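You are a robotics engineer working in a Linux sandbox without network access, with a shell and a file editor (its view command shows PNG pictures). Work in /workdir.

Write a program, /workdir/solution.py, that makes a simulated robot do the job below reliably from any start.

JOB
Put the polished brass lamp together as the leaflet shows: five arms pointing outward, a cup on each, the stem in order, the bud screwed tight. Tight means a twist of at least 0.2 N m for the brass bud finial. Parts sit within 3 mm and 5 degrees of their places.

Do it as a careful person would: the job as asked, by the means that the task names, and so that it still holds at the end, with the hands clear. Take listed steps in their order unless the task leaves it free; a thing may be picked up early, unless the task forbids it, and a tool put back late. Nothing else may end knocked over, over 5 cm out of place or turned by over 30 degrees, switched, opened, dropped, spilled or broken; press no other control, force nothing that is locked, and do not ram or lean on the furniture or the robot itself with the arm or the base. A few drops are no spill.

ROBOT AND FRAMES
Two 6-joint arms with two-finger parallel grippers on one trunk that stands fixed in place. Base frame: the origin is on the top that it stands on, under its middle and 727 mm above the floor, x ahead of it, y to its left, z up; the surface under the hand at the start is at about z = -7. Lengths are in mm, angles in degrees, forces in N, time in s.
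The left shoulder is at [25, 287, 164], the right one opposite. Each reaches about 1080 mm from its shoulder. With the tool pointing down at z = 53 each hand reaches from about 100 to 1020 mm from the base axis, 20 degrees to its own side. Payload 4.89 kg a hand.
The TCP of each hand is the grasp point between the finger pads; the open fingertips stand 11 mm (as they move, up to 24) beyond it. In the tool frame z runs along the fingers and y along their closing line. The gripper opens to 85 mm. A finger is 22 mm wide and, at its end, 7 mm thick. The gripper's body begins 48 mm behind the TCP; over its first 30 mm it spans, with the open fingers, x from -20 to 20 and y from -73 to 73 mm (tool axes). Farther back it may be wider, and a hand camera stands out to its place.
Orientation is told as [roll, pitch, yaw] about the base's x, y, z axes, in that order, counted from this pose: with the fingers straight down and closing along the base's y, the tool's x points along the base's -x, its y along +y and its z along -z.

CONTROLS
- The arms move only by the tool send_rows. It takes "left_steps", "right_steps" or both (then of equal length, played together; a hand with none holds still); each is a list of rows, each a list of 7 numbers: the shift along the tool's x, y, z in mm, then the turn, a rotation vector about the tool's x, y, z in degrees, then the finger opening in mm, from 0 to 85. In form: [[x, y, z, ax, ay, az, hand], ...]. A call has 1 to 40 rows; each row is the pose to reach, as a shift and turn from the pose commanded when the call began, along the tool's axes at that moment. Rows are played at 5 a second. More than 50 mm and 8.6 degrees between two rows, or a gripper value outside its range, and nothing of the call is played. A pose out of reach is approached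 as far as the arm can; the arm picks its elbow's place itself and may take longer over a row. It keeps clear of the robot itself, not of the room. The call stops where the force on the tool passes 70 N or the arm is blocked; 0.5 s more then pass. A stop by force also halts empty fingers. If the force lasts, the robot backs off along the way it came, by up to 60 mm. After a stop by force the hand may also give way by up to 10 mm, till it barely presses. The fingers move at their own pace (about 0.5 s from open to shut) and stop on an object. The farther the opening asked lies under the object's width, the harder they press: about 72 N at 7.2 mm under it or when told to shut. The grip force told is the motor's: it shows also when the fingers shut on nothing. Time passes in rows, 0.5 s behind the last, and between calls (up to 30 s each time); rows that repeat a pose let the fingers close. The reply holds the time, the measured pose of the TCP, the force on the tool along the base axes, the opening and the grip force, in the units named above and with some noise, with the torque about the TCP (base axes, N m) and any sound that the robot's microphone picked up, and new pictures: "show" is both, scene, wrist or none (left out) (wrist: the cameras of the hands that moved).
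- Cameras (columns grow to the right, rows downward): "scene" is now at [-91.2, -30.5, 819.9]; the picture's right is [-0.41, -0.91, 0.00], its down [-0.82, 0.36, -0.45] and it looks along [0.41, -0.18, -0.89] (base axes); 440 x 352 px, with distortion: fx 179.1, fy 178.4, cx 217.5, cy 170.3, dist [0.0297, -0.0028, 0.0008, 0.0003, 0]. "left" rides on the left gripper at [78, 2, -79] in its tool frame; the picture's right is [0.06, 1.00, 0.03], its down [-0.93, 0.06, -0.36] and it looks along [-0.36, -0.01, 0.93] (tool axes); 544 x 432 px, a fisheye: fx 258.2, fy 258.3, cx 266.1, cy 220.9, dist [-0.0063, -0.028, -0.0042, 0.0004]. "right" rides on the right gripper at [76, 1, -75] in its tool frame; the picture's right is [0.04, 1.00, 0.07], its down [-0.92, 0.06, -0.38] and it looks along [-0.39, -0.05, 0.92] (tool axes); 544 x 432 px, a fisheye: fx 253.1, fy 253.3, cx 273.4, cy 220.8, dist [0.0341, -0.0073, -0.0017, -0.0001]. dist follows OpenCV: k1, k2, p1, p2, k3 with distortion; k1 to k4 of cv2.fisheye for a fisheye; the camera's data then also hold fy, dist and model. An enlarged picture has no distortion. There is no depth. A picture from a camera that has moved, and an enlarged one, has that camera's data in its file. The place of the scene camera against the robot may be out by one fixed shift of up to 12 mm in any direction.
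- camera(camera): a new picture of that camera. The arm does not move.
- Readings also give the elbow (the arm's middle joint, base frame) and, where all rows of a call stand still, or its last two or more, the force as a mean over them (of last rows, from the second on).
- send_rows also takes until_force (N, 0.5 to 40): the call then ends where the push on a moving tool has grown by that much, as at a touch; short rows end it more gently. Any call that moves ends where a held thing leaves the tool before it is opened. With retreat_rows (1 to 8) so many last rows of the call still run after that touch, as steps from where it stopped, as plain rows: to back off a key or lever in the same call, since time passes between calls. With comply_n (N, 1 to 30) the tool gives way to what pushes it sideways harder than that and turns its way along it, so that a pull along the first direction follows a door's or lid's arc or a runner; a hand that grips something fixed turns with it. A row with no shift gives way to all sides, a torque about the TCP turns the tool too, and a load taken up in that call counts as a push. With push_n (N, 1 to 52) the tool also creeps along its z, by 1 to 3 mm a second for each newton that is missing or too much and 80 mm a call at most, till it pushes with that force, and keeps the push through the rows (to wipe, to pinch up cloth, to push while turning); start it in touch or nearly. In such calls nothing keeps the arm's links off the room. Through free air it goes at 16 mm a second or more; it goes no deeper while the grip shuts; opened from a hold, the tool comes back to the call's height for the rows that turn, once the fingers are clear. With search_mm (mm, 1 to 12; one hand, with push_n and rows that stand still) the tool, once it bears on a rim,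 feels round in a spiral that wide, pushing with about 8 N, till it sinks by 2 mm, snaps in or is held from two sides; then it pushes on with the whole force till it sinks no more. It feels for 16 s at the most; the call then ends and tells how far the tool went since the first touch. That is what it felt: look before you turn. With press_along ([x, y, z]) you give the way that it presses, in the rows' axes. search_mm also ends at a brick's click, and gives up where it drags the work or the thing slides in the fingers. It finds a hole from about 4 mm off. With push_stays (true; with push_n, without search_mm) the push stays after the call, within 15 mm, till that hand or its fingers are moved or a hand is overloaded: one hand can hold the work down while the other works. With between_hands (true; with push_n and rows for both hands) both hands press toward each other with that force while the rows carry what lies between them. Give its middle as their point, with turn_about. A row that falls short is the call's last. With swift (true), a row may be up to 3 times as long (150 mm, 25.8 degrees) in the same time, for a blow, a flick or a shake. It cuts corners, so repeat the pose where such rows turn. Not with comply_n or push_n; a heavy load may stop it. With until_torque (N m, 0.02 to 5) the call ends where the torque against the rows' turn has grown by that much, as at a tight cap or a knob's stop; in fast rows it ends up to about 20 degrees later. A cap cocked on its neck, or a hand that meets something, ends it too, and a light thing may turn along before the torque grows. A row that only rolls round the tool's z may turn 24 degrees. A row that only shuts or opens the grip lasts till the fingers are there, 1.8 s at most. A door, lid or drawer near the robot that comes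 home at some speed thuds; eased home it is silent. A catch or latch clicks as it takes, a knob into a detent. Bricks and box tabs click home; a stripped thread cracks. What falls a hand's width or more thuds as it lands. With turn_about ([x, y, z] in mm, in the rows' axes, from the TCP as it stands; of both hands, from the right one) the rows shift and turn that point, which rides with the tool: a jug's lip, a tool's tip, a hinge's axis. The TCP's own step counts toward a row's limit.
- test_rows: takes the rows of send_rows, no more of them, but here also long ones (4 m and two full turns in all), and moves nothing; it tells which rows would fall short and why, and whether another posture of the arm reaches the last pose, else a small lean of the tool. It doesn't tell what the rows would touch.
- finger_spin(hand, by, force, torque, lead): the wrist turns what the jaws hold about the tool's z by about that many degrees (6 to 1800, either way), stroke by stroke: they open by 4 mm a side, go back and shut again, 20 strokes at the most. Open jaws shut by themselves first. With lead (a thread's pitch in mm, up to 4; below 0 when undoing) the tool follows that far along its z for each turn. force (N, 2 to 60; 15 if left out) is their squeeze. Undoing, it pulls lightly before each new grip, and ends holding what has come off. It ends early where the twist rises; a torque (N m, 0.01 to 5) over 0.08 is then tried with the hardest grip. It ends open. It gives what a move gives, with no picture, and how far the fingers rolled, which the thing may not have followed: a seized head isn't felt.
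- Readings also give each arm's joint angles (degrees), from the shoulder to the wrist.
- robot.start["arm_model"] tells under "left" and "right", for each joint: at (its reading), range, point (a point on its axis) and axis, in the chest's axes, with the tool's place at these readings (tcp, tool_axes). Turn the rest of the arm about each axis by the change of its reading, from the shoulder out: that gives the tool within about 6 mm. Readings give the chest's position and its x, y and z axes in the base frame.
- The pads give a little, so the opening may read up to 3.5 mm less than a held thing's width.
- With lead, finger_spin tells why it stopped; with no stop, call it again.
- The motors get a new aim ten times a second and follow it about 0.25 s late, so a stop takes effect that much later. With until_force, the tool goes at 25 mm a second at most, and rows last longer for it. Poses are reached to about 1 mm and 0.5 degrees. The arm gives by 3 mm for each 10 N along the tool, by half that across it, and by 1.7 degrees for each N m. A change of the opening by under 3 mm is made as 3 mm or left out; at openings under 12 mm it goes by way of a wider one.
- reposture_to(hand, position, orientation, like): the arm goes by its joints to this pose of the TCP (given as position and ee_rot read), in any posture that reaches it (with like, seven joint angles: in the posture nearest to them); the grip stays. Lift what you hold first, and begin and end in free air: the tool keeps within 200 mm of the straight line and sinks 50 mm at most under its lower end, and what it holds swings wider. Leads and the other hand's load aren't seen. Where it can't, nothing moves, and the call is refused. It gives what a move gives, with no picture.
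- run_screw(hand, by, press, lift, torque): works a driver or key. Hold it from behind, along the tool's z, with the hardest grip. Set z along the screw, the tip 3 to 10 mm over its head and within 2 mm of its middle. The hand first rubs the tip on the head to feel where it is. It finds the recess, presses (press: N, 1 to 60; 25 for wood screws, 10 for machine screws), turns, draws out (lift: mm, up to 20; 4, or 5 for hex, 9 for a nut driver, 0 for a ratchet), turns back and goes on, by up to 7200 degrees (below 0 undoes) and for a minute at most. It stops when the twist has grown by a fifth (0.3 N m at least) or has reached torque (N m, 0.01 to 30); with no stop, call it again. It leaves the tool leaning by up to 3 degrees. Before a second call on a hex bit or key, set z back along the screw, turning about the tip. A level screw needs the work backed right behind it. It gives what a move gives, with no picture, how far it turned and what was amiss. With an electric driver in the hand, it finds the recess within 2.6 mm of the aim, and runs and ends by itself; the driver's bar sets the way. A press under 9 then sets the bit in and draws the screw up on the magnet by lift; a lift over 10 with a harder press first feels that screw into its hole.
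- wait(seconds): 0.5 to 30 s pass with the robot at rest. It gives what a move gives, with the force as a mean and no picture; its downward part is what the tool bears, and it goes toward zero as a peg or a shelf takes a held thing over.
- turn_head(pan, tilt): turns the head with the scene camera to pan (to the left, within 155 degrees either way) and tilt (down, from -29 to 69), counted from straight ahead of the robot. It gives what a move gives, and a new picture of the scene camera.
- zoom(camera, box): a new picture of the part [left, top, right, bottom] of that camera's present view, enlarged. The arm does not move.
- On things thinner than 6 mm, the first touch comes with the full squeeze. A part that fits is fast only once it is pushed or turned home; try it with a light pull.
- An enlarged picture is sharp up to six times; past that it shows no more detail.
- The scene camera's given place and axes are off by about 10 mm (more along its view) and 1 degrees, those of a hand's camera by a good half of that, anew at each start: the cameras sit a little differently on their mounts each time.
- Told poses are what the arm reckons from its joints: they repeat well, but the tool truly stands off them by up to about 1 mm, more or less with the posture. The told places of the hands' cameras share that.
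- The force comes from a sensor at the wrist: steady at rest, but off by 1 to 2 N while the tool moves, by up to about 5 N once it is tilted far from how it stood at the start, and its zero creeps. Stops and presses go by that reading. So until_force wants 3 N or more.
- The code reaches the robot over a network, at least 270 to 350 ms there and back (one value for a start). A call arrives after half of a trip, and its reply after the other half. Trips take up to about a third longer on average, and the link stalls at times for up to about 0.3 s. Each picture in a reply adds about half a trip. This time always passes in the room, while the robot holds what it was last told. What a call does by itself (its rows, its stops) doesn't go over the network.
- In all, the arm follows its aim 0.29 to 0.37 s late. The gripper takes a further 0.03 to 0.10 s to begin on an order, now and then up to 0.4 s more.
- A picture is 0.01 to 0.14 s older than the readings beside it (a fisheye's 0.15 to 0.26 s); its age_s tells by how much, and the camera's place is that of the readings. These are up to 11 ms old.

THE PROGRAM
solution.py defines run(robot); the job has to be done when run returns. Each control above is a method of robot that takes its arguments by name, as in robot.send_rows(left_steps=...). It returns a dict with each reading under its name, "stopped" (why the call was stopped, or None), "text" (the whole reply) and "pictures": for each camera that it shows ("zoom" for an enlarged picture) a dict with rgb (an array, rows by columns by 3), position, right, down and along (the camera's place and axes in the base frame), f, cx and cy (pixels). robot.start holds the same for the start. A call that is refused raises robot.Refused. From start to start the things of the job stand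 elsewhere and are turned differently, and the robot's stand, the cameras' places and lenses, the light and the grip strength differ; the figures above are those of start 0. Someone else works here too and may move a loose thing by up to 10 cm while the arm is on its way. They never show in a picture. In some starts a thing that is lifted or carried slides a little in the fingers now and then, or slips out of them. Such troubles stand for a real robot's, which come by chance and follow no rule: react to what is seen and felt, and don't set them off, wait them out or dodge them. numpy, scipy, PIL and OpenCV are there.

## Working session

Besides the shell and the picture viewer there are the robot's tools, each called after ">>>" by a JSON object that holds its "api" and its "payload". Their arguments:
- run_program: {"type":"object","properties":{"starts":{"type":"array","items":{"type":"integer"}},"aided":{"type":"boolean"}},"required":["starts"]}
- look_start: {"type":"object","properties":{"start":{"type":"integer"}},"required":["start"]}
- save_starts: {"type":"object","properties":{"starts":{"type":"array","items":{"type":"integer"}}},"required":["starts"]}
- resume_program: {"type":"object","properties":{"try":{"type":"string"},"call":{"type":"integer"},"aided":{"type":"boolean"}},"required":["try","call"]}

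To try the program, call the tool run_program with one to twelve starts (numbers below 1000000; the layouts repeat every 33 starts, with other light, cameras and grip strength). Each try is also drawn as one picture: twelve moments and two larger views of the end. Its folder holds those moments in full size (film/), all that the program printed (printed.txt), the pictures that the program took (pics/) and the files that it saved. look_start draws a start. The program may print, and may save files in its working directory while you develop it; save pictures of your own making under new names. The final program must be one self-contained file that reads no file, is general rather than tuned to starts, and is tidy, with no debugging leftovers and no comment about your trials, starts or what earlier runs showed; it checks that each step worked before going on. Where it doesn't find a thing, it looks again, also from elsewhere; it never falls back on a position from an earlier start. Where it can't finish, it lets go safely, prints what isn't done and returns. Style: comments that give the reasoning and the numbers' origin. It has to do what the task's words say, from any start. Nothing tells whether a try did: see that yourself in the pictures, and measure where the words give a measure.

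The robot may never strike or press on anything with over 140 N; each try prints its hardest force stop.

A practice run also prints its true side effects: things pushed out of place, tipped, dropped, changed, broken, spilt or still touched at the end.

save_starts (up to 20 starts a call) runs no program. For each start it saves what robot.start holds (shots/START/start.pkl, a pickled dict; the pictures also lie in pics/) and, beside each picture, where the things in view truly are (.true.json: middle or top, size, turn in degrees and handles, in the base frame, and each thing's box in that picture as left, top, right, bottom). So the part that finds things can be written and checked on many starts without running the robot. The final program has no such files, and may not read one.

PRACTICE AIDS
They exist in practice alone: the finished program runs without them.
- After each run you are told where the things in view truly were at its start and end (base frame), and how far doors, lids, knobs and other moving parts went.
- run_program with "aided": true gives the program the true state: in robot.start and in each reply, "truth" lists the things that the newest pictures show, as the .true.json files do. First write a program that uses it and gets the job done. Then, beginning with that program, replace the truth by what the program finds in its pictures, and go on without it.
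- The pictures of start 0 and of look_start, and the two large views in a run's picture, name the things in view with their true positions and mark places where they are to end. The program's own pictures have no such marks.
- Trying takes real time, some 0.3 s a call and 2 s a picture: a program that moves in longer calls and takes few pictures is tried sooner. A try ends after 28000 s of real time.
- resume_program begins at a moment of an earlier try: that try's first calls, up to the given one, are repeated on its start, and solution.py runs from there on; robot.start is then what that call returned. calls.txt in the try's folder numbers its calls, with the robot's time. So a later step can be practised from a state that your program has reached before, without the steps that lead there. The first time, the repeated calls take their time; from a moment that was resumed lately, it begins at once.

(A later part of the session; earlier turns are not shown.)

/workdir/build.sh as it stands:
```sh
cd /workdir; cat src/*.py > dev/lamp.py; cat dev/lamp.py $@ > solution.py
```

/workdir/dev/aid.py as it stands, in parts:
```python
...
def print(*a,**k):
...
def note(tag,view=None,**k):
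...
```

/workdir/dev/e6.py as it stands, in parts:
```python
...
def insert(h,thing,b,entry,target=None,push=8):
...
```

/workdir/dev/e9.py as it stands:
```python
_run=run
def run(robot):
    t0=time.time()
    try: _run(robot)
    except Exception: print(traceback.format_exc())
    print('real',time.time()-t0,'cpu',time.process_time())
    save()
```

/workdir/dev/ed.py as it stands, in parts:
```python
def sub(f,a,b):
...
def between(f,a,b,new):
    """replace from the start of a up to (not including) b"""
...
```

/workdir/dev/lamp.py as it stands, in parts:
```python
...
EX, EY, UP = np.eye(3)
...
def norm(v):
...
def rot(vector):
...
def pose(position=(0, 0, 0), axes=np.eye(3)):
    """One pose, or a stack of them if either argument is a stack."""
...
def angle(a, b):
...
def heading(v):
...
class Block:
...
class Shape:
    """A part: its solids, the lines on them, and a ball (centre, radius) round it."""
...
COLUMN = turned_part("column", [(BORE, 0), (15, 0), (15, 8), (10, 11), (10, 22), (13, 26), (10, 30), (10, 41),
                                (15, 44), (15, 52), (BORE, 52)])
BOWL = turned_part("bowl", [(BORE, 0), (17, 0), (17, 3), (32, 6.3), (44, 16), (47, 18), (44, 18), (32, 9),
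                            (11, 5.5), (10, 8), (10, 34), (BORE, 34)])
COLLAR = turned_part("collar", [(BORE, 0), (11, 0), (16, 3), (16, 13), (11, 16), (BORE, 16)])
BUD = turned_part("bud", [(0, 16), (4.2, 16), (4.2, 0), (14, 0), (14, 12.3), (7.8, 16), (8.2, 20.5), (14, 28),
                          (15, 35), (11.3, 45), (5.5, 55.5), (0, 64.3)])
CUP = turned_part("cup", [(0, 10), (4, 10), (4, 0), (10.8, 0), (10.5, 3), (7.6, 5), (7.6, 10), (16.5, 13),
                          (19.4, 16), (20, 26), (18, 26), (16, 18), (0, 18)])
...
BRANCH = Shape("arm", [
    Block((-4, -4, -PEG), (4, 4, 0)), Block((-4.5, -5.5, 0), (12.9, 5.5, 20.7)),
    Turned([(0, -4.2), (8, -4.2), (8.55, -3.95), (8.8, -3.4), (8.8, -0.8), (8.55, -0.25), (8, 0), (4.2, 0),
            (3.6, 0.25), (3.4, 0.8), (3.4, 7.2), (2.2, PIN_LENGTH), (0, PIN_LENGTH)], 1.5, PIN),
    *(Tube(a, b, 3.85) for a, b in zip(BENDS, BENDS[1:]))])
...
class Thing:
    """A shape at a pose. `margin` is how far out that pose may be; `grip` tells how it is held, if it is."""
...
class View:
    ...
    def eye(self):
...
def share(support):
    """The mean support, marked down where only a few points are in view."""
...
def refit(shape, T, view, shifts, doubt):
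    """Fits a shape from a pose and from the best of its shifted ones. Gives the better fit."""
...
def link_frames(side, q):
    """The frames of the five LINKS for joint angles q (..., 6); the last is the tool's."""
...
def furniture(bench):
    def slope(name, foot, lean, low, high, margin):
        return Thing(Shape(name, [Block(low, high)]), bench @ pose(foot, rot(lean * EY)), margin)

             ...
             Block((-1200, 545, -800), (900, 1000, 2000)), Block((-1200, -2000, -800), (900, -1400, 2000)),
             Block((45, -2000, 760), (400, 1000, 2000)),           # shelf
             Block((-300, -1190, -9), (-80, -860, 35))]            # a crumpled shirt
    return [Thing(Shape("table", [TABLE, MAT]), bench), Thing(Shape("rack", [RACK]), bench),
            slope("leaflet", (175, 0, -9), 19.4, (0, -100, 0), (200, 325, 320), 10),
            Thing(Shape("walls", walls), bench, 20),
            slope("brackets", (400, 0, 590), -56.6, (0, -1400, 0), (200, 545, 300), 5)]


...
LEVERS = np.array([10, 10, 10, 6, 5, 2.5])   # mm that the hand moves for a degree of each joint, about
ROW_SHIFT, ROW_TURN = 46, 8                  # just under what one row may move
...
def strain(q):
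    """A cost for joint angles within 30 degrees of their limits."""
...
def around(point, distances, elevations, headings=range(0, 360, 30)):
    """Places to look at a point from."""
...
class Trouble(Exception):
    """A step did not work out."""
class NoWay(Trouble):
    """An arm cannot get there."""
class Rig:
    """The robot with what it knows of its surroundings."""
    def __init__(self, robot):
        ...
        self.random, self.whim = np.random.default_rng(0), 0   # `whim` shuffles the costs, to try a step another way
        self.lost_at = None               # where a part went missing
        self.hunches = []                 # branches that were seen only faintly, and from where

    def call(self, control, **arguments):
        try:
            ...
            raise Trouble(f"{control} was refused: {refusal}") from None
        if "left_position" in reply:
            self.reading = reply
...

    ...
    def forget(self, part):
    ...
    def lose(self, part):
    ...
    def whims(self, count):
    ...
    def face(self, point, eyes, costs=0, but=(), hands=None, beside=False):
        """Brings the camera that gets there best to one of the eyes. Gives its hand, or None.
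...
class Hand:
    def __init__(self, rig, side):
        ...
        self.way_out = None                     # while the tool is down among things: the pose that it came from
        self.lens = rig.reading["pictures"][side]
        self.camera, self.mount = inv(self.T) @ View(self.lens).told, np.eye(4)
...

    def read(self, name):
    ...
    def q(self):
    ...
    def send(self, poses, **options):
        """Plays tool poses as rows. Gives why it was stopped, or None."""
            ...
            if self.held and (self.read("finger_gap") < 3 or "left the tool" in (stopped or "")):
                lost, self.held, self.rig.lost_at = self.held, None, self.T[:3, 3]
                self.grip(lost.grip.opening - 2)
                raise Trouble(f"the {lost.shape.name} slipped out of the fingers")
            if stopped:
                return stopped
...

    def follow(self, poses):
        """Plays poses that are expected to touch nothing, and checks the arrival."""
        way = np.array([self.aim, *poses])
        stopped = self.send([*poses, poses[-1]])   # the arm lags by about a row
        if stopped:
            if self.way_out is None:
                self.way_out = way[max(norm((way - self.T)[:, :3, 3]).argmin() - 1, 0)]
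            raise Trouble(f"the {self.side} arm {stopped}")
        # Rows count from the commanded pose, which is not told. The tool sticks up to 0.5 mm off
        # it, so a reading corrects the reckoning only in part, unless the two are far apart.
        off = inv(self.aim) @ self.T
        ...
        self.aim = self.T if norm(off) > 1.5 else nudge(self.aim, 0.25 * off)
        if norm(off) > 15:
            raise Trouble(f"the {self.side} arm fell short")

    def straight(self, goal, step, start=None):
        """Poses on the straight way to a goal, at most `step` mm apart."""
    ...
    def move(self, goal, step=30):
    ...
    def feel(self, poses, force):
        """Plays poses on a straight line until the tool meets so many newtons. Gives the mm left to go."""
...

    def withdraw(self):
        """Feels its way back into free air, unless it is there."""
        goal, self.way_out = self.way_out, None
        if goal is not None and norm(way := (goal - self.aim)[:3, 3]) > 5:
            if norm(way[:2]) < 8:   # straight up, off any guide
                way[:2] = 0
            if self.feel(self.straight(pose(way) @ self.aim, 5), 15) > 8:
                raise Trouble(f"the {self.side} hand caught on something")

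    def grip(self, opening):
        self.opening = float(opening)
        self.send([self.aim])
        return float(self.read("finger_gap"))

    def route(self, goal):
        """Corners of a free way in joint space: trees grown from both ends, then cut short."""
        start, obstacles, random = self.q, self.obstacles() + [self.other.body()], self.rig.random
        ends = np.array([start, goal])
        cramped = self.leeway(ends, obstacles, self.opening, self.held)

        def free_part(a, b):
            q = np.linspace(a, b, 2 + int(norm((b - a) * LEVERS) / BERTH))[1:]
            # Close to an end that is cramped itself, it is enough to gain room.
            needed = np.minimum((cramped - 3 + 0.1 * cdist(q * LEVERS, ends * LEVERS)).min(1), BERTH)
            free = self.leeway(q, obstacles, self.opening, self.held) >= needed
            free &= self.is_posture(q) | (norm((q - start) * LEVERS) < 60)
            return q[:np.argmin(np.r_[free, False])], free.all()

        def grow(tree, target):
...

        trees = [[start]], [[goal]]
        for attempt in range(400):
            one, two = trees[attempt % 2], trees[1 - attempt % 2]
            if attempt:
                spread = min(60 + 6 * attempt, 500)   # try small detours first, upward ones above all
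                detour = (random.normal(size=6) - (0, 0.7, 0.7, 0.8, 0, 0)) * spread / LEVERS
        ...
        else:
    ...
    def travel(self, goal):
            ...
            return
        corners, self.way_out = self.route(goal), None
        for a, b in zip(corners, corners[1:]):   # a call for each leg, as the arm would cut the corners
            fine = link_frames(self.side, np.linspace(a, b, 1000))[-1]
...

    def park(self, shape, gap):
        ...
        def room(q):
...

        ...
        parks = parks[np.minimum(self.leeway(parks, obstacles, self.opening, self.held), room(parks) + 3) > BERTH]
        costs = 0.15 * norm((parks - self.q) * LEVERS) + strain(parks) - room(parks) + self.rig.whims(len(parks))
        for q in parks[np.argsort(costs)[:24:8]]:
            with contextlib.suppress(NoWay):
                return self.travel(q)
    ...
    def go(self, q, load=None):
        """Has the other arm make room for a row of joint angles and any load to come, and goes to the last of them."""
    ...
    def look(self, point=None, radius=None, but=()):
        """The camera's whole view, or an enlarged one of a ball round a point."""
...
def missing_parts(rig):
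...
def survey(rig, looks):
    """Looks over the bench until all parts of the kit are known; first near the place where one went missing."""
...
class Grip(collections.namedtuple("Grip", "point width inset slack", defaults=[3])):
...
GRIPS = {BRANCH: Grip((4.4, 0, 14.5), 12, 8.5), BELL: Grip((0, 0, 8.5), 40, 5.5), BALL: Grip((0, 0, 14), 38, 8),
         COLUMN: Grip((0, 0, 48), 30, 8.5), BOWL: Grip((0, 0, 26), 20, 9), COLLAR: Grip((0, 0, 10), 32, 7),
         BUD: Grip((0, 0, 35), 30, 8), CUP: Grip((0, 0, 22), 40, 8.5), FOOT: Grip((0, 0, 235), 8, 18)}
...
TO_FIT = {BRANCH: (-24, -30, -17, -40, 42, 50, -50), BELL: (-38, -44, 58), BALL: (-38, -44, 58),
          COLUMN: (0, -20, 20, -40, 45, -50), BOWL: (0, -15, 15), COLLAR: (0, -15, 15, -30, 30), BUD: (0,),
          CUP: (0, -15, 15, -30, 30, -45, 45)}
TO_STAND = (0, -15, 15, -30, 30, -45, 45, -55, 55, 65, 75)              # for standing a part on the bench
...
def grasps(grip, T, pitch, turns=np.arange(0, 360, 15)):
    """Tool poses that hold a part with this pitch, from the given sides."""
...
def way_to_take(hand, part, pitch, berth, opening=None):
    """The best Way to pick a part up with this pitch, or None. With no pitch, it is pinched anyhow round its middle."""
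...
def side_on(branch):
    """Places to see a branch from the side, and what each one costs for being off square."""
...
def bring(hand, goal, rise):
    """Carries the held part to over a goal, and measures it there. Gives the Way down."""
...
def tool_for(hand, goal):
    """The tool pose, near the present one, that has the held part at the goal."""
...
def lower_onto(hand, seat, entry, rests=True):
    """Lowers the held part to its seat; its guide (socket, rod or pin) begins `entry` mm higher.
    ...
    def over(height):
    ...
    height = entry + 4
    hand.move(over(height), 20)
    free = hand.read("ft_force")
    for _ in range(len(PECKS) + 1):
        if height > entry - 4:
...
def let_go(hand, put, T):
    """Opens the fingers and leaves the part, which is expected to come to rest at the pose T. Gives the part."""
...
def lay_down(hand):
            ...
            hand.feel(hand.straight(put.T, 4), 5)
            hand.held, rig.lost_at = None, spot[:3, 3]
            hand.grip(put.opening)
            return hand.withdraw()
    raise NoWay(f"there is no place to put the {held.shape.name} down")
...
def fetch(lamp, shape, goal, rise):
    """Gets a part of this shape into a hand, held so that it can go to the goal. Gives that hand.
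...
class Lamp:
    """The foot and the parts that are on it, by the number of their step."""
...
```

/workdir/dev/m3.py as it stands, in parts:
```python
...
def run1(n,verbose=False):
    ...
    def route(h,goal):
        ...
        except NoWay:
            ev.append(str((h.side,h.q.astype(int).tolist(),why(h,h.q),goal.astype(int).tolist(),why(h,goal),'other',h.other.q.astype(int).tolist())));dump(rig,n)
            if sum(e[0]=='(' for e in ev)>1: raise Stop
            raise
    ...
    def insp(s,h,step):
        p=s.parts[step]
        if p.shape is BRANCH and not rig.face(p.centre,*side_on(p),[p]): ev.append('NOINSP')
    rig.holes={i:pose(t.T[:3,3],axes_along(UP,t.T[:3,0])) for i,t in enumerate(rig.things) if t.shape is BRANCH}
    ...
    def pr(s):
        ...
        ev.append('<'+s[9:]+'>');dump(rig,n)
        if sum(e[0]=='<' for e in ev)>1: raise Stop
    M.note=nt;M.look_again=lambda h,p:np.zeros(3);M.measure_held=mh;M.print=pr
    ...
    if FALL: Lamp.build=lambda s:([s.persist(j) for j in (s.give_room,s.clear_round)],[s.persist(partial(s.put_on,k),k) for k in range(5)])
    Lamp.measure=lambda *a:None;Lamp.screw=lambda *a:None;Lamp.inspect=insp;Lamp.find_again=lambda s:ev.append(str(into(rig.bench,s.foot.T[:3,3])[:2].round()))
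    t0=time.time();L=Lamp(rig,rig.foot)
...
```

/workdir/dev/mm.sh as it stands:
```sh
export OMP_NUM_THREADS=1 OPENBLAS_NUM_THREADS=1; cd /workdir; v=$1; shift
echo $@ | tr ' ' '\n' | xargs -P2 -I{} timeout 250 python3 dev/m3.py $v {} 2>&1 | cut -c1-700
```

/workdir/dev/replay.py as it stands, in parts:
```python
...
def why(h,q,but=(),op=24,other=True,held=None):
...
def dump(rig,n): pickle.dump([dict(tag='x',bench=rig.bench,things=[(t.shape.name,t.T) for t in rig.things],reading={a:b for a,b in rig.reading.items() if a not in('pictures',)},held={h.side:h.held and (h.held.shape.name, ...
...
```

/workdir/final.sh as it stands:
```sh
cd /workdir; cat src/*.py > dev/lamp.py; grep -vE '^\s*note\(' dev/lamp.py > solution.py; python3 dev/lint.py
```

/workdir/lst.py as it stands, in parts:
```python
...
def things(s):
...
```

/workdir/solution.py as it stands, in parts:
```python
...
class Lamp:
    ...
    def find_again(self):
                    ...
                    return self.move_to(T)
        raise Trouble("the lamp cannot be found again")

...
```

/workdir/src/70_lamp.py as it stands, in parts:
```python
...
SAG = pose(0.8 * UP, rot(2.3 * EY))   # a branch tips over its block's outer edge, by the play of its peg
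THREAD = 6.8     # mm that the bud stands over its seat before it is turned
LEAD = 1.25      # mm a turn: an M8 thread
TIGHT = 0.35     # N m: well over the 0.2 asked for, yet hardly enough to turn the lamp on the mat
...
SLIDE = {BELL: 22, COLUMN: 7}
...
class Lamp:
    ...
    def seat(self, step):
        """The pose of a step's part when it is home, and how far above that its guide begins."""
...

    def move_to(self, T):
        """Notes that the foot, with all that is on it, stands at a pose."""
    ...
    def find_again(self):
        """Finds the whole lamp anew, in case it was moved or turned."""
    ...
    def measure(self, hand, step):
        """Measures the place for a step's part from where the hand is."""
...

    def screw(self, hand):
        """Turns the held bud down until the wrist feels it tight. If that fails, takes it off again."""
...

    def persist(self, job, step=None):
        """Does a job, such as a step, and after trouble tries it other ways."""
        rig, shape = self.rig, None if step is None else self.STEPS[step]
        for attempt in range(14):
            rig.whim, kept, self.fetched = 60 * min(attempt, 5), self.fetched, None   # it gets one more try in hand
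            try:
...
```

```bash
cd /workdir && python3 - <<'E'
import sys;sys.path.insert(0,'dev')
from ed import *
# shelf with its measured edge
sub(4,"""             Block((45, -2000, 760), (400, 1000, 2000)),           # shelf
             Block((-300, -1190, -9), (-80, -860, 35))]            # a crumpled shirt
""","""             Block((-300, -1190, -9), (-80, -860, 35))]   # the last is a crumpled shirt
""")
sub(4,"""            Thing(Shape("walls", walls), bench, 20),
""","""            Thing(Shape("walls", walls), bench, 20),
            Thing(Shape("shelves", [Block((60, -1400, 772), (400, 545, 2000))]), bench, 8),
""")
sub(4,"""        self.lost_at = None               # where a part went missing
""","""        self.lost_at = None               # where a part went missing
        self.wary = False                 # after an unforeseen touch, every way is gone slowly and by feel
""")
sub(4,"""                lost, self.held, self.rig.lost_at = self.held, None, self.T[:3, 3]
                self.grip(lost.grip.opening - 2)
                raise Trouble(f"the {lost.shape.name} slipped out of the fingers")
""","""                raise Trouble(f"the {self.give_up_load().shape.name} slipped out of the fingers")
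""")
between(4,"    def follow(self, poses):","        # Rows count from",'''    def follow(self, poses):
        """Plays poses that are expected to touch nothing, and checks the arrival."""
        way = np.array([self.aim, *self.straight(poses[0], ROW_SHIFT), *poses[1:], poses[-1]])   # it lags by a row
        stopped = self.send(way[1:], **({"until_force": 20} if self.rig.wary else {}))
        if stopped:
            self.rig.wary = True
            if self.way_out is None:
                self.way_out = way[max(norm((way - self.T)[:, :3, 3]).argmin() - 1, 0)]
            raise Trouble(f"the {self.side} arm {stopped}")
''')
sub(4,"""        if norm(off) > 15:
            raise""","""        if norm(off) > 15:
            self.rig.wary = True
            raise""")
between(4,"    def withdraw(self):","    def route(self, goal):",'''    def withdraw(self):
        """Feels its way back into free air, unless it is there."""
        start, goal, self.way_out = self.aim, self.way_out, None
        if goal is None or norm(way := (goal - start)[:3, 3]) < 5:
            return
        if norm(way[:2]) < 8 < way[2]:   # straight up, off any guide
            way[:2] = 0
        if self.feel(self.straight(pose(way) @ start, 5), 15) > 8:
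            self.rig.wary = True
            if self.held:   # the part is stuck, so it is left where it was
                self.way_out = goal
                self.feel(self.straight(start, 3), 30)
                self.give_up_load()
            raise Trouble(f"the {self.side} hand caught on something")

    def grip(self, opening):
        self.opening = float(opening)
        self.send([self.aim])
        return float(self.read("finger_gap"))

    def give_up_load(self):
        """Opens the fingers on the spot. Gives the part that they held, which then has to be found anew."""
        lost, self.held, self.rig.lost_at = self.held, None, self.T[:3, 3]
        self.grip(lost.grip.opening - 2)
        return lost

''')
sub(4,"""        costs = 0.15 * norm((parks - self.q) * LEVERS) + strain(parks) - room(parks) + self.rig.whims(len(parks))
""","""        costs = 0.15 * norm((parks - self.q) * LEVERS) + strain(parks) - room(parks) + self.rig.whims(len(parks))
        costs += np.maximum(link_frames(self.side, parks)[3][:, 2, 3] - 700, 0)   # up by the shelves, ways are narrow
""")
sub(6,"""            hand.held, rig.lost_at = None, spot[:3, 3]
            hand.grip(put.opening)
""","""            hand.give_up_load()
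""")
sub(6,"""          COLUMN: (0, -20, 20, -40, 45, -50), BOWL: (0, -15, 15), COLLAR: (0, -15, 15, -30, 30), BUD: (0,),
          CUP: (0, -15, 15, -30, 30, -45, 45)}""","""          COLUMN: (0, -20, 20, -40, 45, -50), BOWL: (0, -15, 15), COLLAR: (0, -15, 15, -30, 30),
          BUD: (0, -15, 15, -30, 30, -45, 45, -55, 55), CUP: (0, -15, 15, -30, 30, -45, 45)}""")
sub(6,"""    hand.move(over(height), 20)
    free = hand.read("ft_force")
""","""    if hand.feel(hand.straight(over(height), 5), 8) > 4:
        raise Trouble(f"the {name} met something over its guide")
    hand.move(over(height))
    free = hand.read("ft_force")
""")
between(7,"    def screw(self, hand):","    def persist(",'''    def screw(self, step):
        """Turns the bud, which stands on the rod, down until the wrist feels it tight; failing that, off again."""
        rig, bud, grip = self.rig, self.parts[step], GRIPS[BUD]
        height = (bud.T - self.seat(step)[0])[2, 3]
        takes = [(take, hand) for hand in rig.workers if (take := way_to_take(hand, bud, 0, 1))]
        if not takes:
            raise NoWay("no hand gets over the bud")
        take, hand = min(takes, key=lambda pair: pair[0].cost)

        def take_place():   # the tool creeps up or down with each stroke, and must stay on the bud's widest ring
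            bud.T = self.seat(step)[0] @ pose(np.clip(height, 0, THREAD) * UP)
            tool = pose(-3 * UP) @ grasps(grip, pose(bud.T[:3, 3]), 0, [heading(-hand.aim[:, 0])])[0]
            if hand.feel(hand.straight(tool, 5), 10) > 4.5:
                raise Trouble("the fingers met something over the bud")
            hand.move(tool)

        def spin(way, **options):   # a call ends after about a minute, so each asks for no more than 2.5 turns
            take_place()
            reply = rig.call("finger_spin", hand=hand.side, by=way * 900, force=15, lead=way * LEAD, **options)
            note("spin", None, height=height, off=(hand.T - hand.aim)[:3, 3], rolled=reply["fingers rolled"], gap=hand.read("finger_gap"))
            hand.aim = hand.T
            return reply["stopped"] or "", height - way * LEAD * abs(reply["fingers rolled"]) / 360

        def pressed_twist():   # if the whole lamp turns along, a push of 20 N holds it on the mat
            take_place()
            hand.grip(0)
            stopped = hand.send([hand.aim @ pose(axes=rot(max(turn, 0) * UP)) for turn in range(-16, 62, 2)],
                                push_n=20, until_torque=TIGHT)
            note("twist", None, stopped=stopped, M=hand.read("wrist_torque"), F=hand.read("ft_force"))
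            hand.aim = hand.T
            hand.grip(grip.opening)
            return "torque" in (stopped or "")

        hand.opening = grip.opening
        hand.go(take.q)
        self.measure(hand, step)
        hand.way_out = hand.aim
        for _ in range(4):
            stopped, height = spin(1, torque=TIGHT)
            if "rose to the torque" in stopped or stopped and height < 0:
                break
        if height < 2 and ("rose to the torque" in stopped or pressed_twist()):
            bud.T = self.seat(step)[0]
            return hand.withdraw()
        for _ in range(5):
            _, height = spin(-1)
            if abs(hand.read("finger_gap") - grip.width) < grip.slack:   # it ends holding what has come off
                rig.forget(self.parts.pop(step))
                self.fetched = hand.held = take.load
                hand.grip(0)
                break
        raise Trouble("the bud did not screw home")

    def search_guide(self, step):
        """Looks for a step's missing part along its guide, which it may have dropped onto."""
        rig, shape, entry = self.rig, self.STEPS[step], self.seat(step)[1]
        if step in self.parts or shape not in missing_parts(rig):
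            return
        part = Thing(shape, self.rest(step))
        middle = part.centre + entry / 2 * UP
        eyes, costs = side_on(part) if shape is BRANCH else (around(middle, [300], [25, 40]), 0)
        for _ in range(2):
            if hand := rig.face(middle, eyes, costs + rig.random.uniform(0, 300, len(eyes)), [self.foot]):
                view = hand.look(middle, shape.radius + entry / 2 + 20)
                T, support = refit(shape, part.T, view, np.outer(np.arange(0, entry + 3, 0.7), UP), (1, 1, 1, 2, 2, 2))
                note("guide", view, best=(shape.name, T), moved=(T - part.T)[:3, 3], share=share(support), n=len(support))
                if share(support) > 0.45:   # a bare guide gets up to 0.3 of the support
                    if shape is BUD or norm((T - part.T)[:3, 3]) < 3:
                        self.parts[step] = part
                    else:
                        part.T = T
                    return rig.things.append(part)

    def inspect(self, hand, step):
        """Checks that a step's part sits in its place. If not, it counts as loose again."""
        rig, part, seen_at = self.rig, self.parts[step], None
        shape, centre = part.shape, part.centre
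        for attempt in range(3):
            if attempt or shape in (BRANCH, BUD):
                eyes, costs = side_on(part) if shape is BRANCH else (around(centre, [260], [30, 45]), 0)
                hand = rig.face(centre, eyes, costs + rig.random.uniform(0, 200 * attempt, len(eyes)), [part]) or hand
            view = hand.look(centre, shape.radius + 20, [part])
            T, support = refit(shape, part.T, view, np.outer(np.arange(0, 18, 0.7), UP), (1, 1, 1, 2, 2, 2))
            note("placed", view, best=(shape.name, T), moved=(T - part.T)[:3, 3], share=share(support), n=len(support))
            if share(support) > 0.48:
                # Its guide leaves it no play sideways, so what counts is its height and its lean.
                if abs((T - part.T)[2, 3]) < 2.6 and norm((T - part.T)[:2, 3]) < 4 and angle(T[:3, 2], part.axis) < 4:
                    return
                seen_at = T
        if seen_at is not None:
            part.T = seen_at
            if shape is not BUD:   # which its thread holds on the rod
                del self.parts[step]
            raise Trouble(f"the {shape.name} sits badly")
        rig.lose(self.parts.pop(step))
        missing = missing_parts(rig)[shape]
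        survey(rig, 6)
        self.search_guide(step)
        if missing_parts(rig)[shape] < missing:
            raise Trouble(f"the {shape.name} was not seen where it was let go")
        print(f"The {shape.name} was felt going home but cannot be made out there.")
        rig.things.append(part)
        self.parts[step] = part

    def put_on(self, step):
        rig, shape, (seat, entry) = self.rig, self.STEPS[step], self.seat(step)
        hand = next((hand for hand in rig.hands if hand.held), rig.workers[0])
        if step not in self.parts:   # else it is on its guide already
            short = THREAD if shape is BUD else SLIDE.get(shape, 0)
            goal, rise = seat @ pose(short * UP), entry - short + 28
            if not hand.held:
                hand = fetch(self, shape, goal, rise)
                self.fetched = hand.held
            put = bring(hand, goal, rise)
            self.measure(hand, step)
            lower_onto(hand, self.seat(step)[0] @ pose(short * UP), entry - short, shape not in SLIDE)
            self.parts[step] = let_go(hand, put, self.rest(step))
            hand.withdraw()
        if shape is BUD:
            self.screw(step)
            self.find_again()   # the twist may have turned the lamp
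        self.inspect(hand, step)

''')
sub(7,'''    def move_to(self, T):''','''    def rest(self, step):
        """The pose that a step's part comes to rest in when it is let go on its guide."""
        return self.seat(step)[0] @ {BRANCH: SAG, BUD: pose(THREAD * UP)}.get(self.STEPS[step], np.eye(4))

    def move_to(self, T):''')
sub(7,"""        rig, shape = self.rig, None if step is None else self.STEPS[step]
""","""        rig, shape = self.rig, None if step is None else self.STEPS[step]
        rig.wary = False
""")
E
sed -n '/def persist/,/def build/p' src/70_lamp.py
```

```text
    def persist(self, job, step=None):
        """Does a job, such as a step, and after trouble tries it other ways."""
        rig, shape = self.rig, None if step is None else self.STEPS[step]
        rig.wary = False
        for attempt in range(14):
            rig.whim, kept, self.fetched = 60 * min(attempt, 5), self.fetched, None   # it gets one more try in hand
            try:
                for hand in rig.hands:
                    hand.withdraw()
                    if hand.held and hand.held is not kept:
                        put_aside(hand)
                if rig.lost_at is not None or missing_parts(rig)[shape] and not self.loose(shape):
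                    rig.call("wait", seconds=3)   # for what has fallen to settle
                    if shape:
                        self.search_guide(step)
                    survey(rig, 16 if attempt < 5 else 5)
                    if shape is BRANCH and attempt < 3:
                        self.clear_round()
                return job()
            except Trouble as trouble:
                print(f"Trouble: {trouble}.")
        raise Trouble("it failed too often")

    def build(self):
```

```bash
cd /workdir && python3 - <<'E'
import sys;sys.path.insert(0,'dev')
from ed import *
between(7,"        def take_place():","        def spin(",'''        def place():   # the tool creeps up or down with each stroke, and must stay on the bud's widest ring
            bud.T = self.seat(step)[0] @ pose(np.clip(height, 0, THREAD) * UP)
            return grasps(grip, pose(bud.T[:3, 3] - 3 * UP), 0, [heading(-hand.aim[:, 0])])[0]

''')
sub(7,"""            take_place()
            reply""","""            hand.move(place())
            reply""")
sub(7,"""            take_place()
            hand.grip(0)""","""            hand.move(place())
            hand.grip(0)""")
sub(7,"""        hand.way_out = hand.aim
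        for _ in range(4):
""","""        hand.way_out = hand.aim
        if hand.feel(hand.straight(place(), 5), 7) > 4.5:
            raise Trouble("the fingers met something over the bud")
        for _ in range(4):
""")
sub(7,"""                    if shape is BUD or norm((T - part.T)[:3, 3]) < 3:
                        self.parts[step] = part
                    else:
                        part.T = T
                    return rig.things.append(part)
""","""                    caught = norm((T - part.T)[:3, 3]) > 3
                    part.T = T if caught else part.T
                    if not caught or shape is BUD:   # which its thread holds on the rod
                        self.parts[step] = part
                    return rig.things.append(part)
""")
sub(7,"""            if shape is not BUD:   # which its thread holds on the rod
""","""            if shape is not BUD:
""")
sub(7,"""        raise Trouble("the lamp cannot be found again")""","""        rig.wary = True
        raise Trouble("the lamp cannot be found again")""")
E
sed -i 's/Lamp.screw=lambda \*a:None/Lamp.search_guide=lambda *a:None;m.finger_spin=lambda **k:dict(m.r,stopped="rose to the torque",**{"fingers rolled":1900})/; s/if p.shape is BRANCH and not rig.face/if p.shape is BUD and not rig.face(p.centre,around(p.centre,[260],[30,45]),0,[p]): ev.append("NOBUD")\n        if p.shape is BRANCH and not rig.face/' dev/m3.py
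sh final.sh | grep -v '^word'; cp pics/final_040.py solution.py; (time sh dev/mm.sh q 16 22 24 18 19 20 0 14 32 30) 2>&1 | cut -c1-330
```

```text
unused top []
unused attrs set()
unused in edges {'eye'}
unused in edges {'eye'}
unused in find_mat {'score'}
unused in move_away {'moved'}
2274 lines
22 FAIL 4 57s - rcup20!ROUGH lcup15 rarm26 ('left', [52, 34, 78, 113, 75, -87], ([], 'self', 60, 'low', 99), [135, 15, 110, 125, 90, 0], ([], 'self', 60, 'low', 82), 'other', [-15, 12, 111, 124, 90, -135]) rarm26 ('left', [32, 4, 84, 84, 93, -11], ([], 'self', 60, 'low', 324), [135, 15, 110, 125, 90, 0], ([], 'self', 60, 'low', 
16 FAIL 14 72s - rarm28 rarm28 rarm28 rarm28 rarm28 ('left', [0, -45, 90, 45, 89, 0], ([('robot arm', 1.8)], 'self', 60, 'low', 376), [60, 0, 45, 45, 90, 0], ([], 'self', 60, 'low', 501), 'other', [80, 24, 88, 79, 136, 123]) rbell38 lball38 rcolum0 rbowl0 rcolla0 rbud43 [  -5. -171.] rcup0 lcup0 rcup0 ('right', [-30, -14, 124, 1
24 ok 17 48s - [-128. -164.]
18 ok 18 47s - [  -2. -268.]
19 ok 18 41s - [ -13. -225.] lcup40!ROUGH
20 ok 17 53s - [ -13. -245.]
0 ok 18 61s - ('right', [104, -16, 106, 69, 131, 84], ([('trunk', 14.1)], 'self', 57, 'low', 331), [80, 23, 91, 61, 130, 108], ([('robot arm', 11.5)], 'self', 50, 'low', 159), 'other', [63, 0, 74, 98, 105, 126]) [  13. -182.]
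14 FAIL 17 63s - rbud15 rarm26 rarm26 larm26 ('right', [6, -2, 108, 99, 69, -126], ([], 'self', 60, 'low', 211), [-66, 12, 115, 42, 70, 62], ([], 'self', 60, 'low', 151), 'other', [62, 23, 91, 119, 113, 77]) NOSIDE rarm26 rarm26 rbell38 lball38 rcolum0 rbowl15 lcolla15 rbud58 [  -5. -239.] rcup0 rcup0 rcup0 rcup48 <the left arm 
32 FAIL 3 65s - rbud2 rarm28 rarm28 ('left', [67, 2, 124, 171, 107, 69], ([], 'self', 60, 'low', 215), [120, 0, 125, 125, 90, 0], ([('walls', 12.4)], 'self', 60, 'low', 91), 'other', [3, -23, 136, 115, 66, -86]) ('left', [119, 0, 125, 125, 89, 0], ([('walls', 12.4)], 'self', 60, 'low', 91), [18, 0, 106, 109, 52, -105], ([], 'sel
30 ok 16 81s - FOOT [ -20. -210.] [ -20. -210.]

real	5m18.801s
user	9m41.262s
sys	0m5.875s
```

```bash
cd /workdir && python3 - <<'E'
import sys;sys.path.insert(0,'dev')
from ed import *
s=open('dev/m3.py').read()
s=s.replace("ev.append(str((h.side,h.q.astype(int).tolist(),why(h,h.q),goal.astype(int).tolist(),why(h,goal),'other',h.other.q.astype(int).tolist())));dump(rig,n)","ev.append(str((h.side[0],h.q[:3].astype(int).tolist(),goal.astype(int).tolist())).replace(' ',''));dump(rig,n)")
s=s.replace("if sum(e[0]=='(' for e in ev)>1","if sum(e[0]=='(' for e in ev)>8").replace("if sum(e[0]=='<' for e in ev)>1","if sum(e[0]=='<' for e in ev)>5")
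open('dev/m3.py','w').write(s)
sub(4,"""        self.lens = rig""","""        self.trail = []                         # the corners of its last way, which is likely to lead back too
        self.lens = rig""")
sub(4,"""        trees = [[start]], [[goal]]
        for attempt in range(400):
            one, two = trees[attempt % 2], trees[1 - attempt % 2]
            if attempt:
""","""        trees, trail = ([[start]], [[goal]]), self.trail[:-1]
        for attempt in range(400):
            one, two = trees[attempt % 2], trees[1 - attempt % 2]
            if trail and attempt > 20 and one is trees[0]:
                grow(one, trail.pop())
            elif attempt:
""")
sub(4,"""        corners, self.way_out = self.route(goal), None
        for a, b in zip(corners, corners[1:]):""","""        self.trail, self.way_out = self.route(goal), None
        for a, b in zip(self.trail, self.trail[1:]):""")
E
sed -i 's/timeout 250/timeout 500/' dev/mm.sh
cat > dev/e18.py <<'E'
# stress: drop stem parts, bud and cups over their guides; make the first screwing fail; go wary once
_lo=lower_onto;RNG=[];DONE=set();STEP=[None];_po=Lamp.put_on
def put_on(self,step):
    if not RNG: RNG.append(np.random.default_rng(int(abs(sum(self.rig.robot.start['left_position']))*10)))
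    if STEP[0]!=step and step in(1,7): self.rig.wary=True;print('WARY')
    STEP[0]=step;_po(self,step)
Lamp.put_on=put_on
def lower_onto(hand,seat,entry,rests=True):
    shape=hand.held.shape
    if STEP[0] not in DONE and seat[2,3]>80:
        DONE.add(STEP[0]);r=RNG[0]
        if r.random()<{BRANCH:0,CUP:.4}.get(shape,0.5):
            h=entry+r.uniform(0.5,4);hand.move(pose(h*UP)@tool_for(hand,seat),20)
            raise Trouble(f'DROPPED {hand.give_up_load().shape.name} from {h-entry:.0f}')
        if shape is BUD:
            _lo(hand,seat,entry,rests);raise Trouble('FORCED after lowering the bud')
    return _lo(hand,seat,entry,rests)
_c2=Rig.call;SP=[]
def call2(self,control,**a):
    r=_c2(self,control,**a)
    if control=='finger_spin' and not SP:
        SP.append(1)
        if RNG[0].random()<0.7: print('FORCED early torque');r=dict(r,stopped='rose to the torque')
    return r
Rig.call=call2
E
sh build.sh dev/aid.py dev/e18.py dev/e9.py; (sh dev/mm.sh q 32 14 22 16 $(seq 0 13) 15 $(seq 17 21) $(seq 23 31) > pics/mock_b.txt 2>&1 &) ; sleep 200; cut -c1-400 pics/mock_b.txt
```

```text
(no output)
```

```bash
cd /workdir; cut -c1-420 pics/mock_b.txt; pgrep -fa m3.py; tail -5 solution.py; grep -c FORCED solution.py
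```

```text
16637 xargs -P2 -I{} timeout 500 python3 dev/m3.py q {}
16671 timeout 500 python3 dev/m3.py q 7
16675 timeout 500 python3 dev/m3.py q 9
    t0=time.time()
    try: _run(robot)
    except Exception: print(traceback.format_exc())
    print('real',time.time()-t0,'cpu',time.process_time())
    save()
2
```

>>> {"api": "run_program", "payload": {"starts": [3316,3321,3322,3325]}}

```text
start 3316: the program ran to its end; ended at 1541 s after 496 calls; force stops 0; side effects: none; picture: runs/046_start3316/film.png
truly, at the start (base frame, mm): branch lamp foot middle [312.0, -58.0, 137.0], turned -66.0 degrees; brass lamp arm middle [171.0, 86.0, 41.0], turned 102.0 degrees; brass lamp arm middle [226.0, 98.0, 41.0], turned 102.0 degrees; brass lamp arm middle [280.0, 110.0, 41.0], turned 102.0 degrees; brass lamp arm middle [335.0, 122.0, 41.0], turned 102.0 degrees; brass lamp arm middle [390.0, 134.0, 41.0], turned 102.0 degrees; small oil cup middle [80.0, 218.0, 10.0], turned 171.0 degrees; small oil cup middle [204.0, 211.0, 17.0], turned 118.0 degrees; small oil cup middle [374.0, 303.0, 17.0], turned -131.0 degrees; small oil cup middle [287.0, 276.0, 17.0], turned -149.0 degrees; small oil cup middle [460.0, -230.0, 17.0], turned -9.0 degrees; brass bell piece middle [251.0, -380.0, 17.0], turned -152.0 degrees; brass ball piece middle [322.0, 204.0, 18.0], turned 34.0 degrees; brass column middle [329.0, -436.0, 30.0], turned 117.0 degrees; large oil bowl middle [364.0, -502.0, 21.0], turned -167.0 degrees; brass collar middle [343.0, -235.0, 12.0], turned 135.0 degrees
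truly, at the end (base frame, mm): branch lamp foot middle [312.0, -58.0, 137.0], turned -66.0 degrees; brass lamp arm middle [347.0, 2.0, 105.0], turned 60.0 degrees; brass lamp arm middle [380.0, -73.0, 105.0], turned -13.0 degrees; brass lamp arm middle [319.0, -127.0, 105.0], turned -84.0 degrees; brass lamp arm middle [248.0, -86.0, 105.0], turned -156.0 degrees; brass lamp arm middle [266.0, -6.0, 105.0], turned 132.0 degrees; small oil cup middle [365.0, 34.0, 132.0], turned 140.0 degrees; small oil cup middle [215.0, -100.0, 132.0], turned 82.0 degrees; small oil cup middle [242.0, 21.0, 132.0], turned -11.0 degrees; small oil cup middle [415.0, -81.0, 132.0], turned 20.0 degrees; small oil cup middle [322.0, -163.0, 132.0], turned 26.0 degrees; brass bell piece middle [312.0, -58.0, 115.0], turned 97.0 degrees; brass ball piece middle [312.0, -58.0, 142.0], turned -176.0 degrees; brass column middle [312.0, -58.0, 182.0], turned -87.0 degrees; large oil bowl middle [312.0, -58.0, 224.0], turned -90.0 degrees; brass collar middle [312.0, -58.0, 249.0], turned 172.0 degrees

start 3321: the program ran to its end; ended at 1409 s after 427 calls; force stops 0; side effects: none; picture: runs/046_start3321/film.png
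truly, at the start (base frame, mm): branch lamp foot middle [167.0, 18.0, 141.0], turned -41.0 degrees; brass lamp arm middle [160.0, 176.0, 45.0], turned 96.0 degrees; brass lamp arm middle [215.0, 182.0, 45.0], turned 96.0 degrees; brass lamp arm middle [271.0, 188.0, 46.0], turned 96.0 degrees; brass lamp arm middle [327.0, 194.0, 45.0], turned 96.0 degrees; brass lamp arm middle [382.0, 200.0, 46.0], turned 96.0 degrees; small oil cup middle [128.0, 302.0, 21.0], turned -75.0 degrees; small oil cup middle [177.0, 331.0, 21.0], turned -160.0 degrees; small oil cup middle [277.0, 271.0, 21.0], turned -92.0 degrees; small oil cup middle [305.0, 351.0, 21.0], turned 147.0 degrees; small oil cup middle [365.0, -258.0, 21.0], turned -84.0 degrees; brass bell piece middle [157.0, -284.0, 17.0], turned 159.0 degrees; brass ball piece middle [364.0, 366.0, 22.0], turned 132.0 degrees; brass column middle [453.0, -278.0, 34.0], turned 67.0 degrees; large oil bowl middle [274.0, -317.0, 25.0], turned 18.0 degrees; brass collar middle [199.0, -166.0, 16.0], turned -35.0 degrees
truly, at the end (base frame, mm): branch lamp foot middle [167.0, 17.0, 141.0], turned -41.0 degrees; brass lamp arm middle [203.0, -42.0, 109.0], turned -59.0 degrees; brass lamp arm middle [122.0, -35.0, 109.0], turned -131.0 degrees; brass lamp arm middle [235.0, 32.0, 109.0], turned 13.0 degrees; brass lamp arm middle [104.0, 45.0, 109.0], turned 157.0 degrees; brass lamp arm middle [174.0, 87.0, 109.0], turned 85.0 degrees; small oil cup middle [128.0, 302.0, 21.0], turned -75.0 degrees; small oil cup middle [177.0, 331.0, 21.0], turned -160.0 degrees; small oil cup middle [98.0, -62.0, 136.0], turned 136.0 degrees; small oil cup middle [271.0, 41.0, 136.0], turned -72.0 degrees; small oil cup middle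 [221.0, -73.0, 136.0], turned 83.0 degrees; brass bell piece middle [168.0, 17.0, 119.0], turned -174.0 degrees; brass ball piece middle [167.0, 17.0, 146.0], turned 67.0 degrees; brass column middle [168.0, 18.0, 186.0], turned 114.0 degrees; large oil bowl middle [167.0, 17.0, 229.0], turned 34.0 degrees; brass collar middle [167.0, 17.0, 254.0], turned -12.0 degrees

start 3322: the program ran to its end; ended at 1591 s after 479 calls; force stops 0; side effects: none; picture: runs/046_start3322/film.png
truly, at the start (base frame, mm): branch lamp foot middle [247.0, -57.0, 134.0], turned -70.0 degrees; brass lamp arm middle [108.0, 122.0, 38.0], turned 102.0 degrees; brass lamp arm middle [163.0, 133.0, 38.0], turned 102.0 degrees; brass lamp arm middle [218.0, 144.0, 38.0], turned 102.0 degrees; brass lamp arm middle [272.0, 156.0, 38.0], turned 102.0 degrees; brass lamp arm middle [327.0, 167.0, 38.0], turned 102.0 degrees; small oil cup middle [73.0, 226.0, 14.0], turned -63.0 degrees; small oil cup middle [50.0, 81.0, 7.0], turned 93.0 degrees; small oil cup middle [108.0, 2.0, 14.0], turned -103.0 degrees; small oil cup middle [434.0, -190.0, 14.0], turned -11.0 degrees; small oil cup middle [184.0, 250.0, 14.0], turned 46.0 degrees; brass ball piece middle [287.0, 323.0, 15.0], turned -53.0 degrees; brass column middle [215.0, -230.0, 27.0], turned -14.0 degrees; large oil bowl middle [467.0, -331.0, 18.0], turned 101.0 degrees; brass collar middle [390.0, -444.0, 9.0], turned 5.0 degrees; brass bud finial middle [180.0, -176.0, 15.0], turned -15.0 degrees
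truly, at the end (base frame, mm): branch lamp foot middle [247.0, -57.0, 134.0], turned -70.0 degrees; brass lamp arm middle [204.0, -3.0, 102.0], turned 128.0 degrees; brass lamp arm middle [314.0, -76.0, 102.0], turned -16.0 degrees; brass lamp arm middle [250.0, -127.0, 102.0], turned -88.0 degrees; brass lamp arm middle [182.0, -81.0, 102.0], turned -160.0 degrees; brass lamp arm middle [285.0, 1.0, 102.0], turned 56.0 degrees; small oil cup middle [349.0, -86.0, 129.0], turned -22.0 degrees; small oil cup middle [50.0, 81.0, 7.0], turned 93.0 degrees; small oil cup middle [251.0, -162.0, 129.0], turned -10.0 degrees; small oil cup middle [470.0, -180.0, 7.0], turned -29.0 degrees; small oil cup middle [184.0, 250.0, 14.0], turned 46.0 degrees; brass bell piece middle [247.0, -57.0, 112.0], turned -90.0 degrees; brass ball piece middle [247.0, -57.0, 139.0], turned 76.0 degrees; brass column middle [248.0, -57.0, 179.0], turned -148.0 degrees; large oil bowl middle [247.0, -57.0, 221.0], turned 84.0 degrees; brass collar middle [247.0, -57.0, 246.0], turned 81.0 degrees

start 3325: the program ran to its end; ended at 1347 s after 432 calls; force stops 0; side effects: none; picture: runs/046_start3325/film.png
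truly, at the start (base frame, mm): branch lamp foot middle [337.0, -51.0, 141.0], turned 3.0 degrees; brass lamp arm middle [171.0, 108.0, 45.0], turned 101.0 degrees; brass lamp arm middle [226.0, 119.0, 45.0], turned 101.0 degrees; brass lamp arm middle [281.0, 130.0, 45.0], turned 101.0 degrees; brass lamp arm middle [336.0, 140.0, 45.0], turned 101.0 degrees; brass lamp arm middle [391.0, 151.0, 45.0], turned 101.0 degrees; small oil cup middle [39.0, 211.0, 12.0], turned 145.0 degrees; small oil cup middle [355.0, 312.0, 21.0], turned -123.0 degrees; small oil cup middle [287.0, 216.0, 21.0], turned -71.0 degrees; small oil cup middle [327.0, -453.0, 21.0], turned -159.0 degrees; small oil cup middle [388.0, 245.0, 21.0], turned -56.0 degrees; brass bell piece middle [222.0, 299.0, 21.0], turned 132.0 degrees; brass ball piece middle [526.0, -51.0, 13.0], turned -18.0 degrees; brass column middle [251.0, -305.0, 34.0], turned -106.0 degrees; large oil bowl middle [403.0, -416.0, 25.0], turned -102.0 degrees; brass collar middle [328.0, -370.0, 16.0], turned 177.0 degrees
truly, at the end (base frame, mm): branch lamp foot middle [337.0, -51.0, 141.0], turned 3.0 degrees; brass lamp arm middle [294.0, 4.0, 109.0], turned 129.0 degrees; brass lamp arm middle [272.0, -75.0, 109.0], turned -159.0 degrees; brass lamp arm middle [341.0, -120.0, 109.0], turned -87.0 degrees; brass lamp arm middle [405.0, -69.0, 109.0], turned -15.0 degrees; brass lamp arm middle [376.0, 7.0, 109.0], turned 57.0 degrees; small oil cup middle [239.0, -88.0, 136.0], turned 85.0 degrees; small oil cup middle [440.0, -78.0, 136.0], turned 130.0 degrees; small oil cup middle [396.0, 38.0, 136.0], turned -85.0 degrees; small oil cup middle [271.0, 31.0, 136.0], turned -124.0 degrees; small oil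 cup middle [343.0, -156.0, 136.0], turned 37.0 degrees; brass bell piece middle [338.0, -51.0, 119.0], turned -129.0 degrees; brass ball piece middle [337.0, -51.0, 146.0], turned 4.0 degrees; brass column middle [338.0, -50.0, 186.0], turned 48.0 degrees; large oil bowl middle [338.0, -51.0, 229.0], turned -51.0 degrees; brass collar middle [338.0, -51.0, 254.0], turned -119.0 degrees
```

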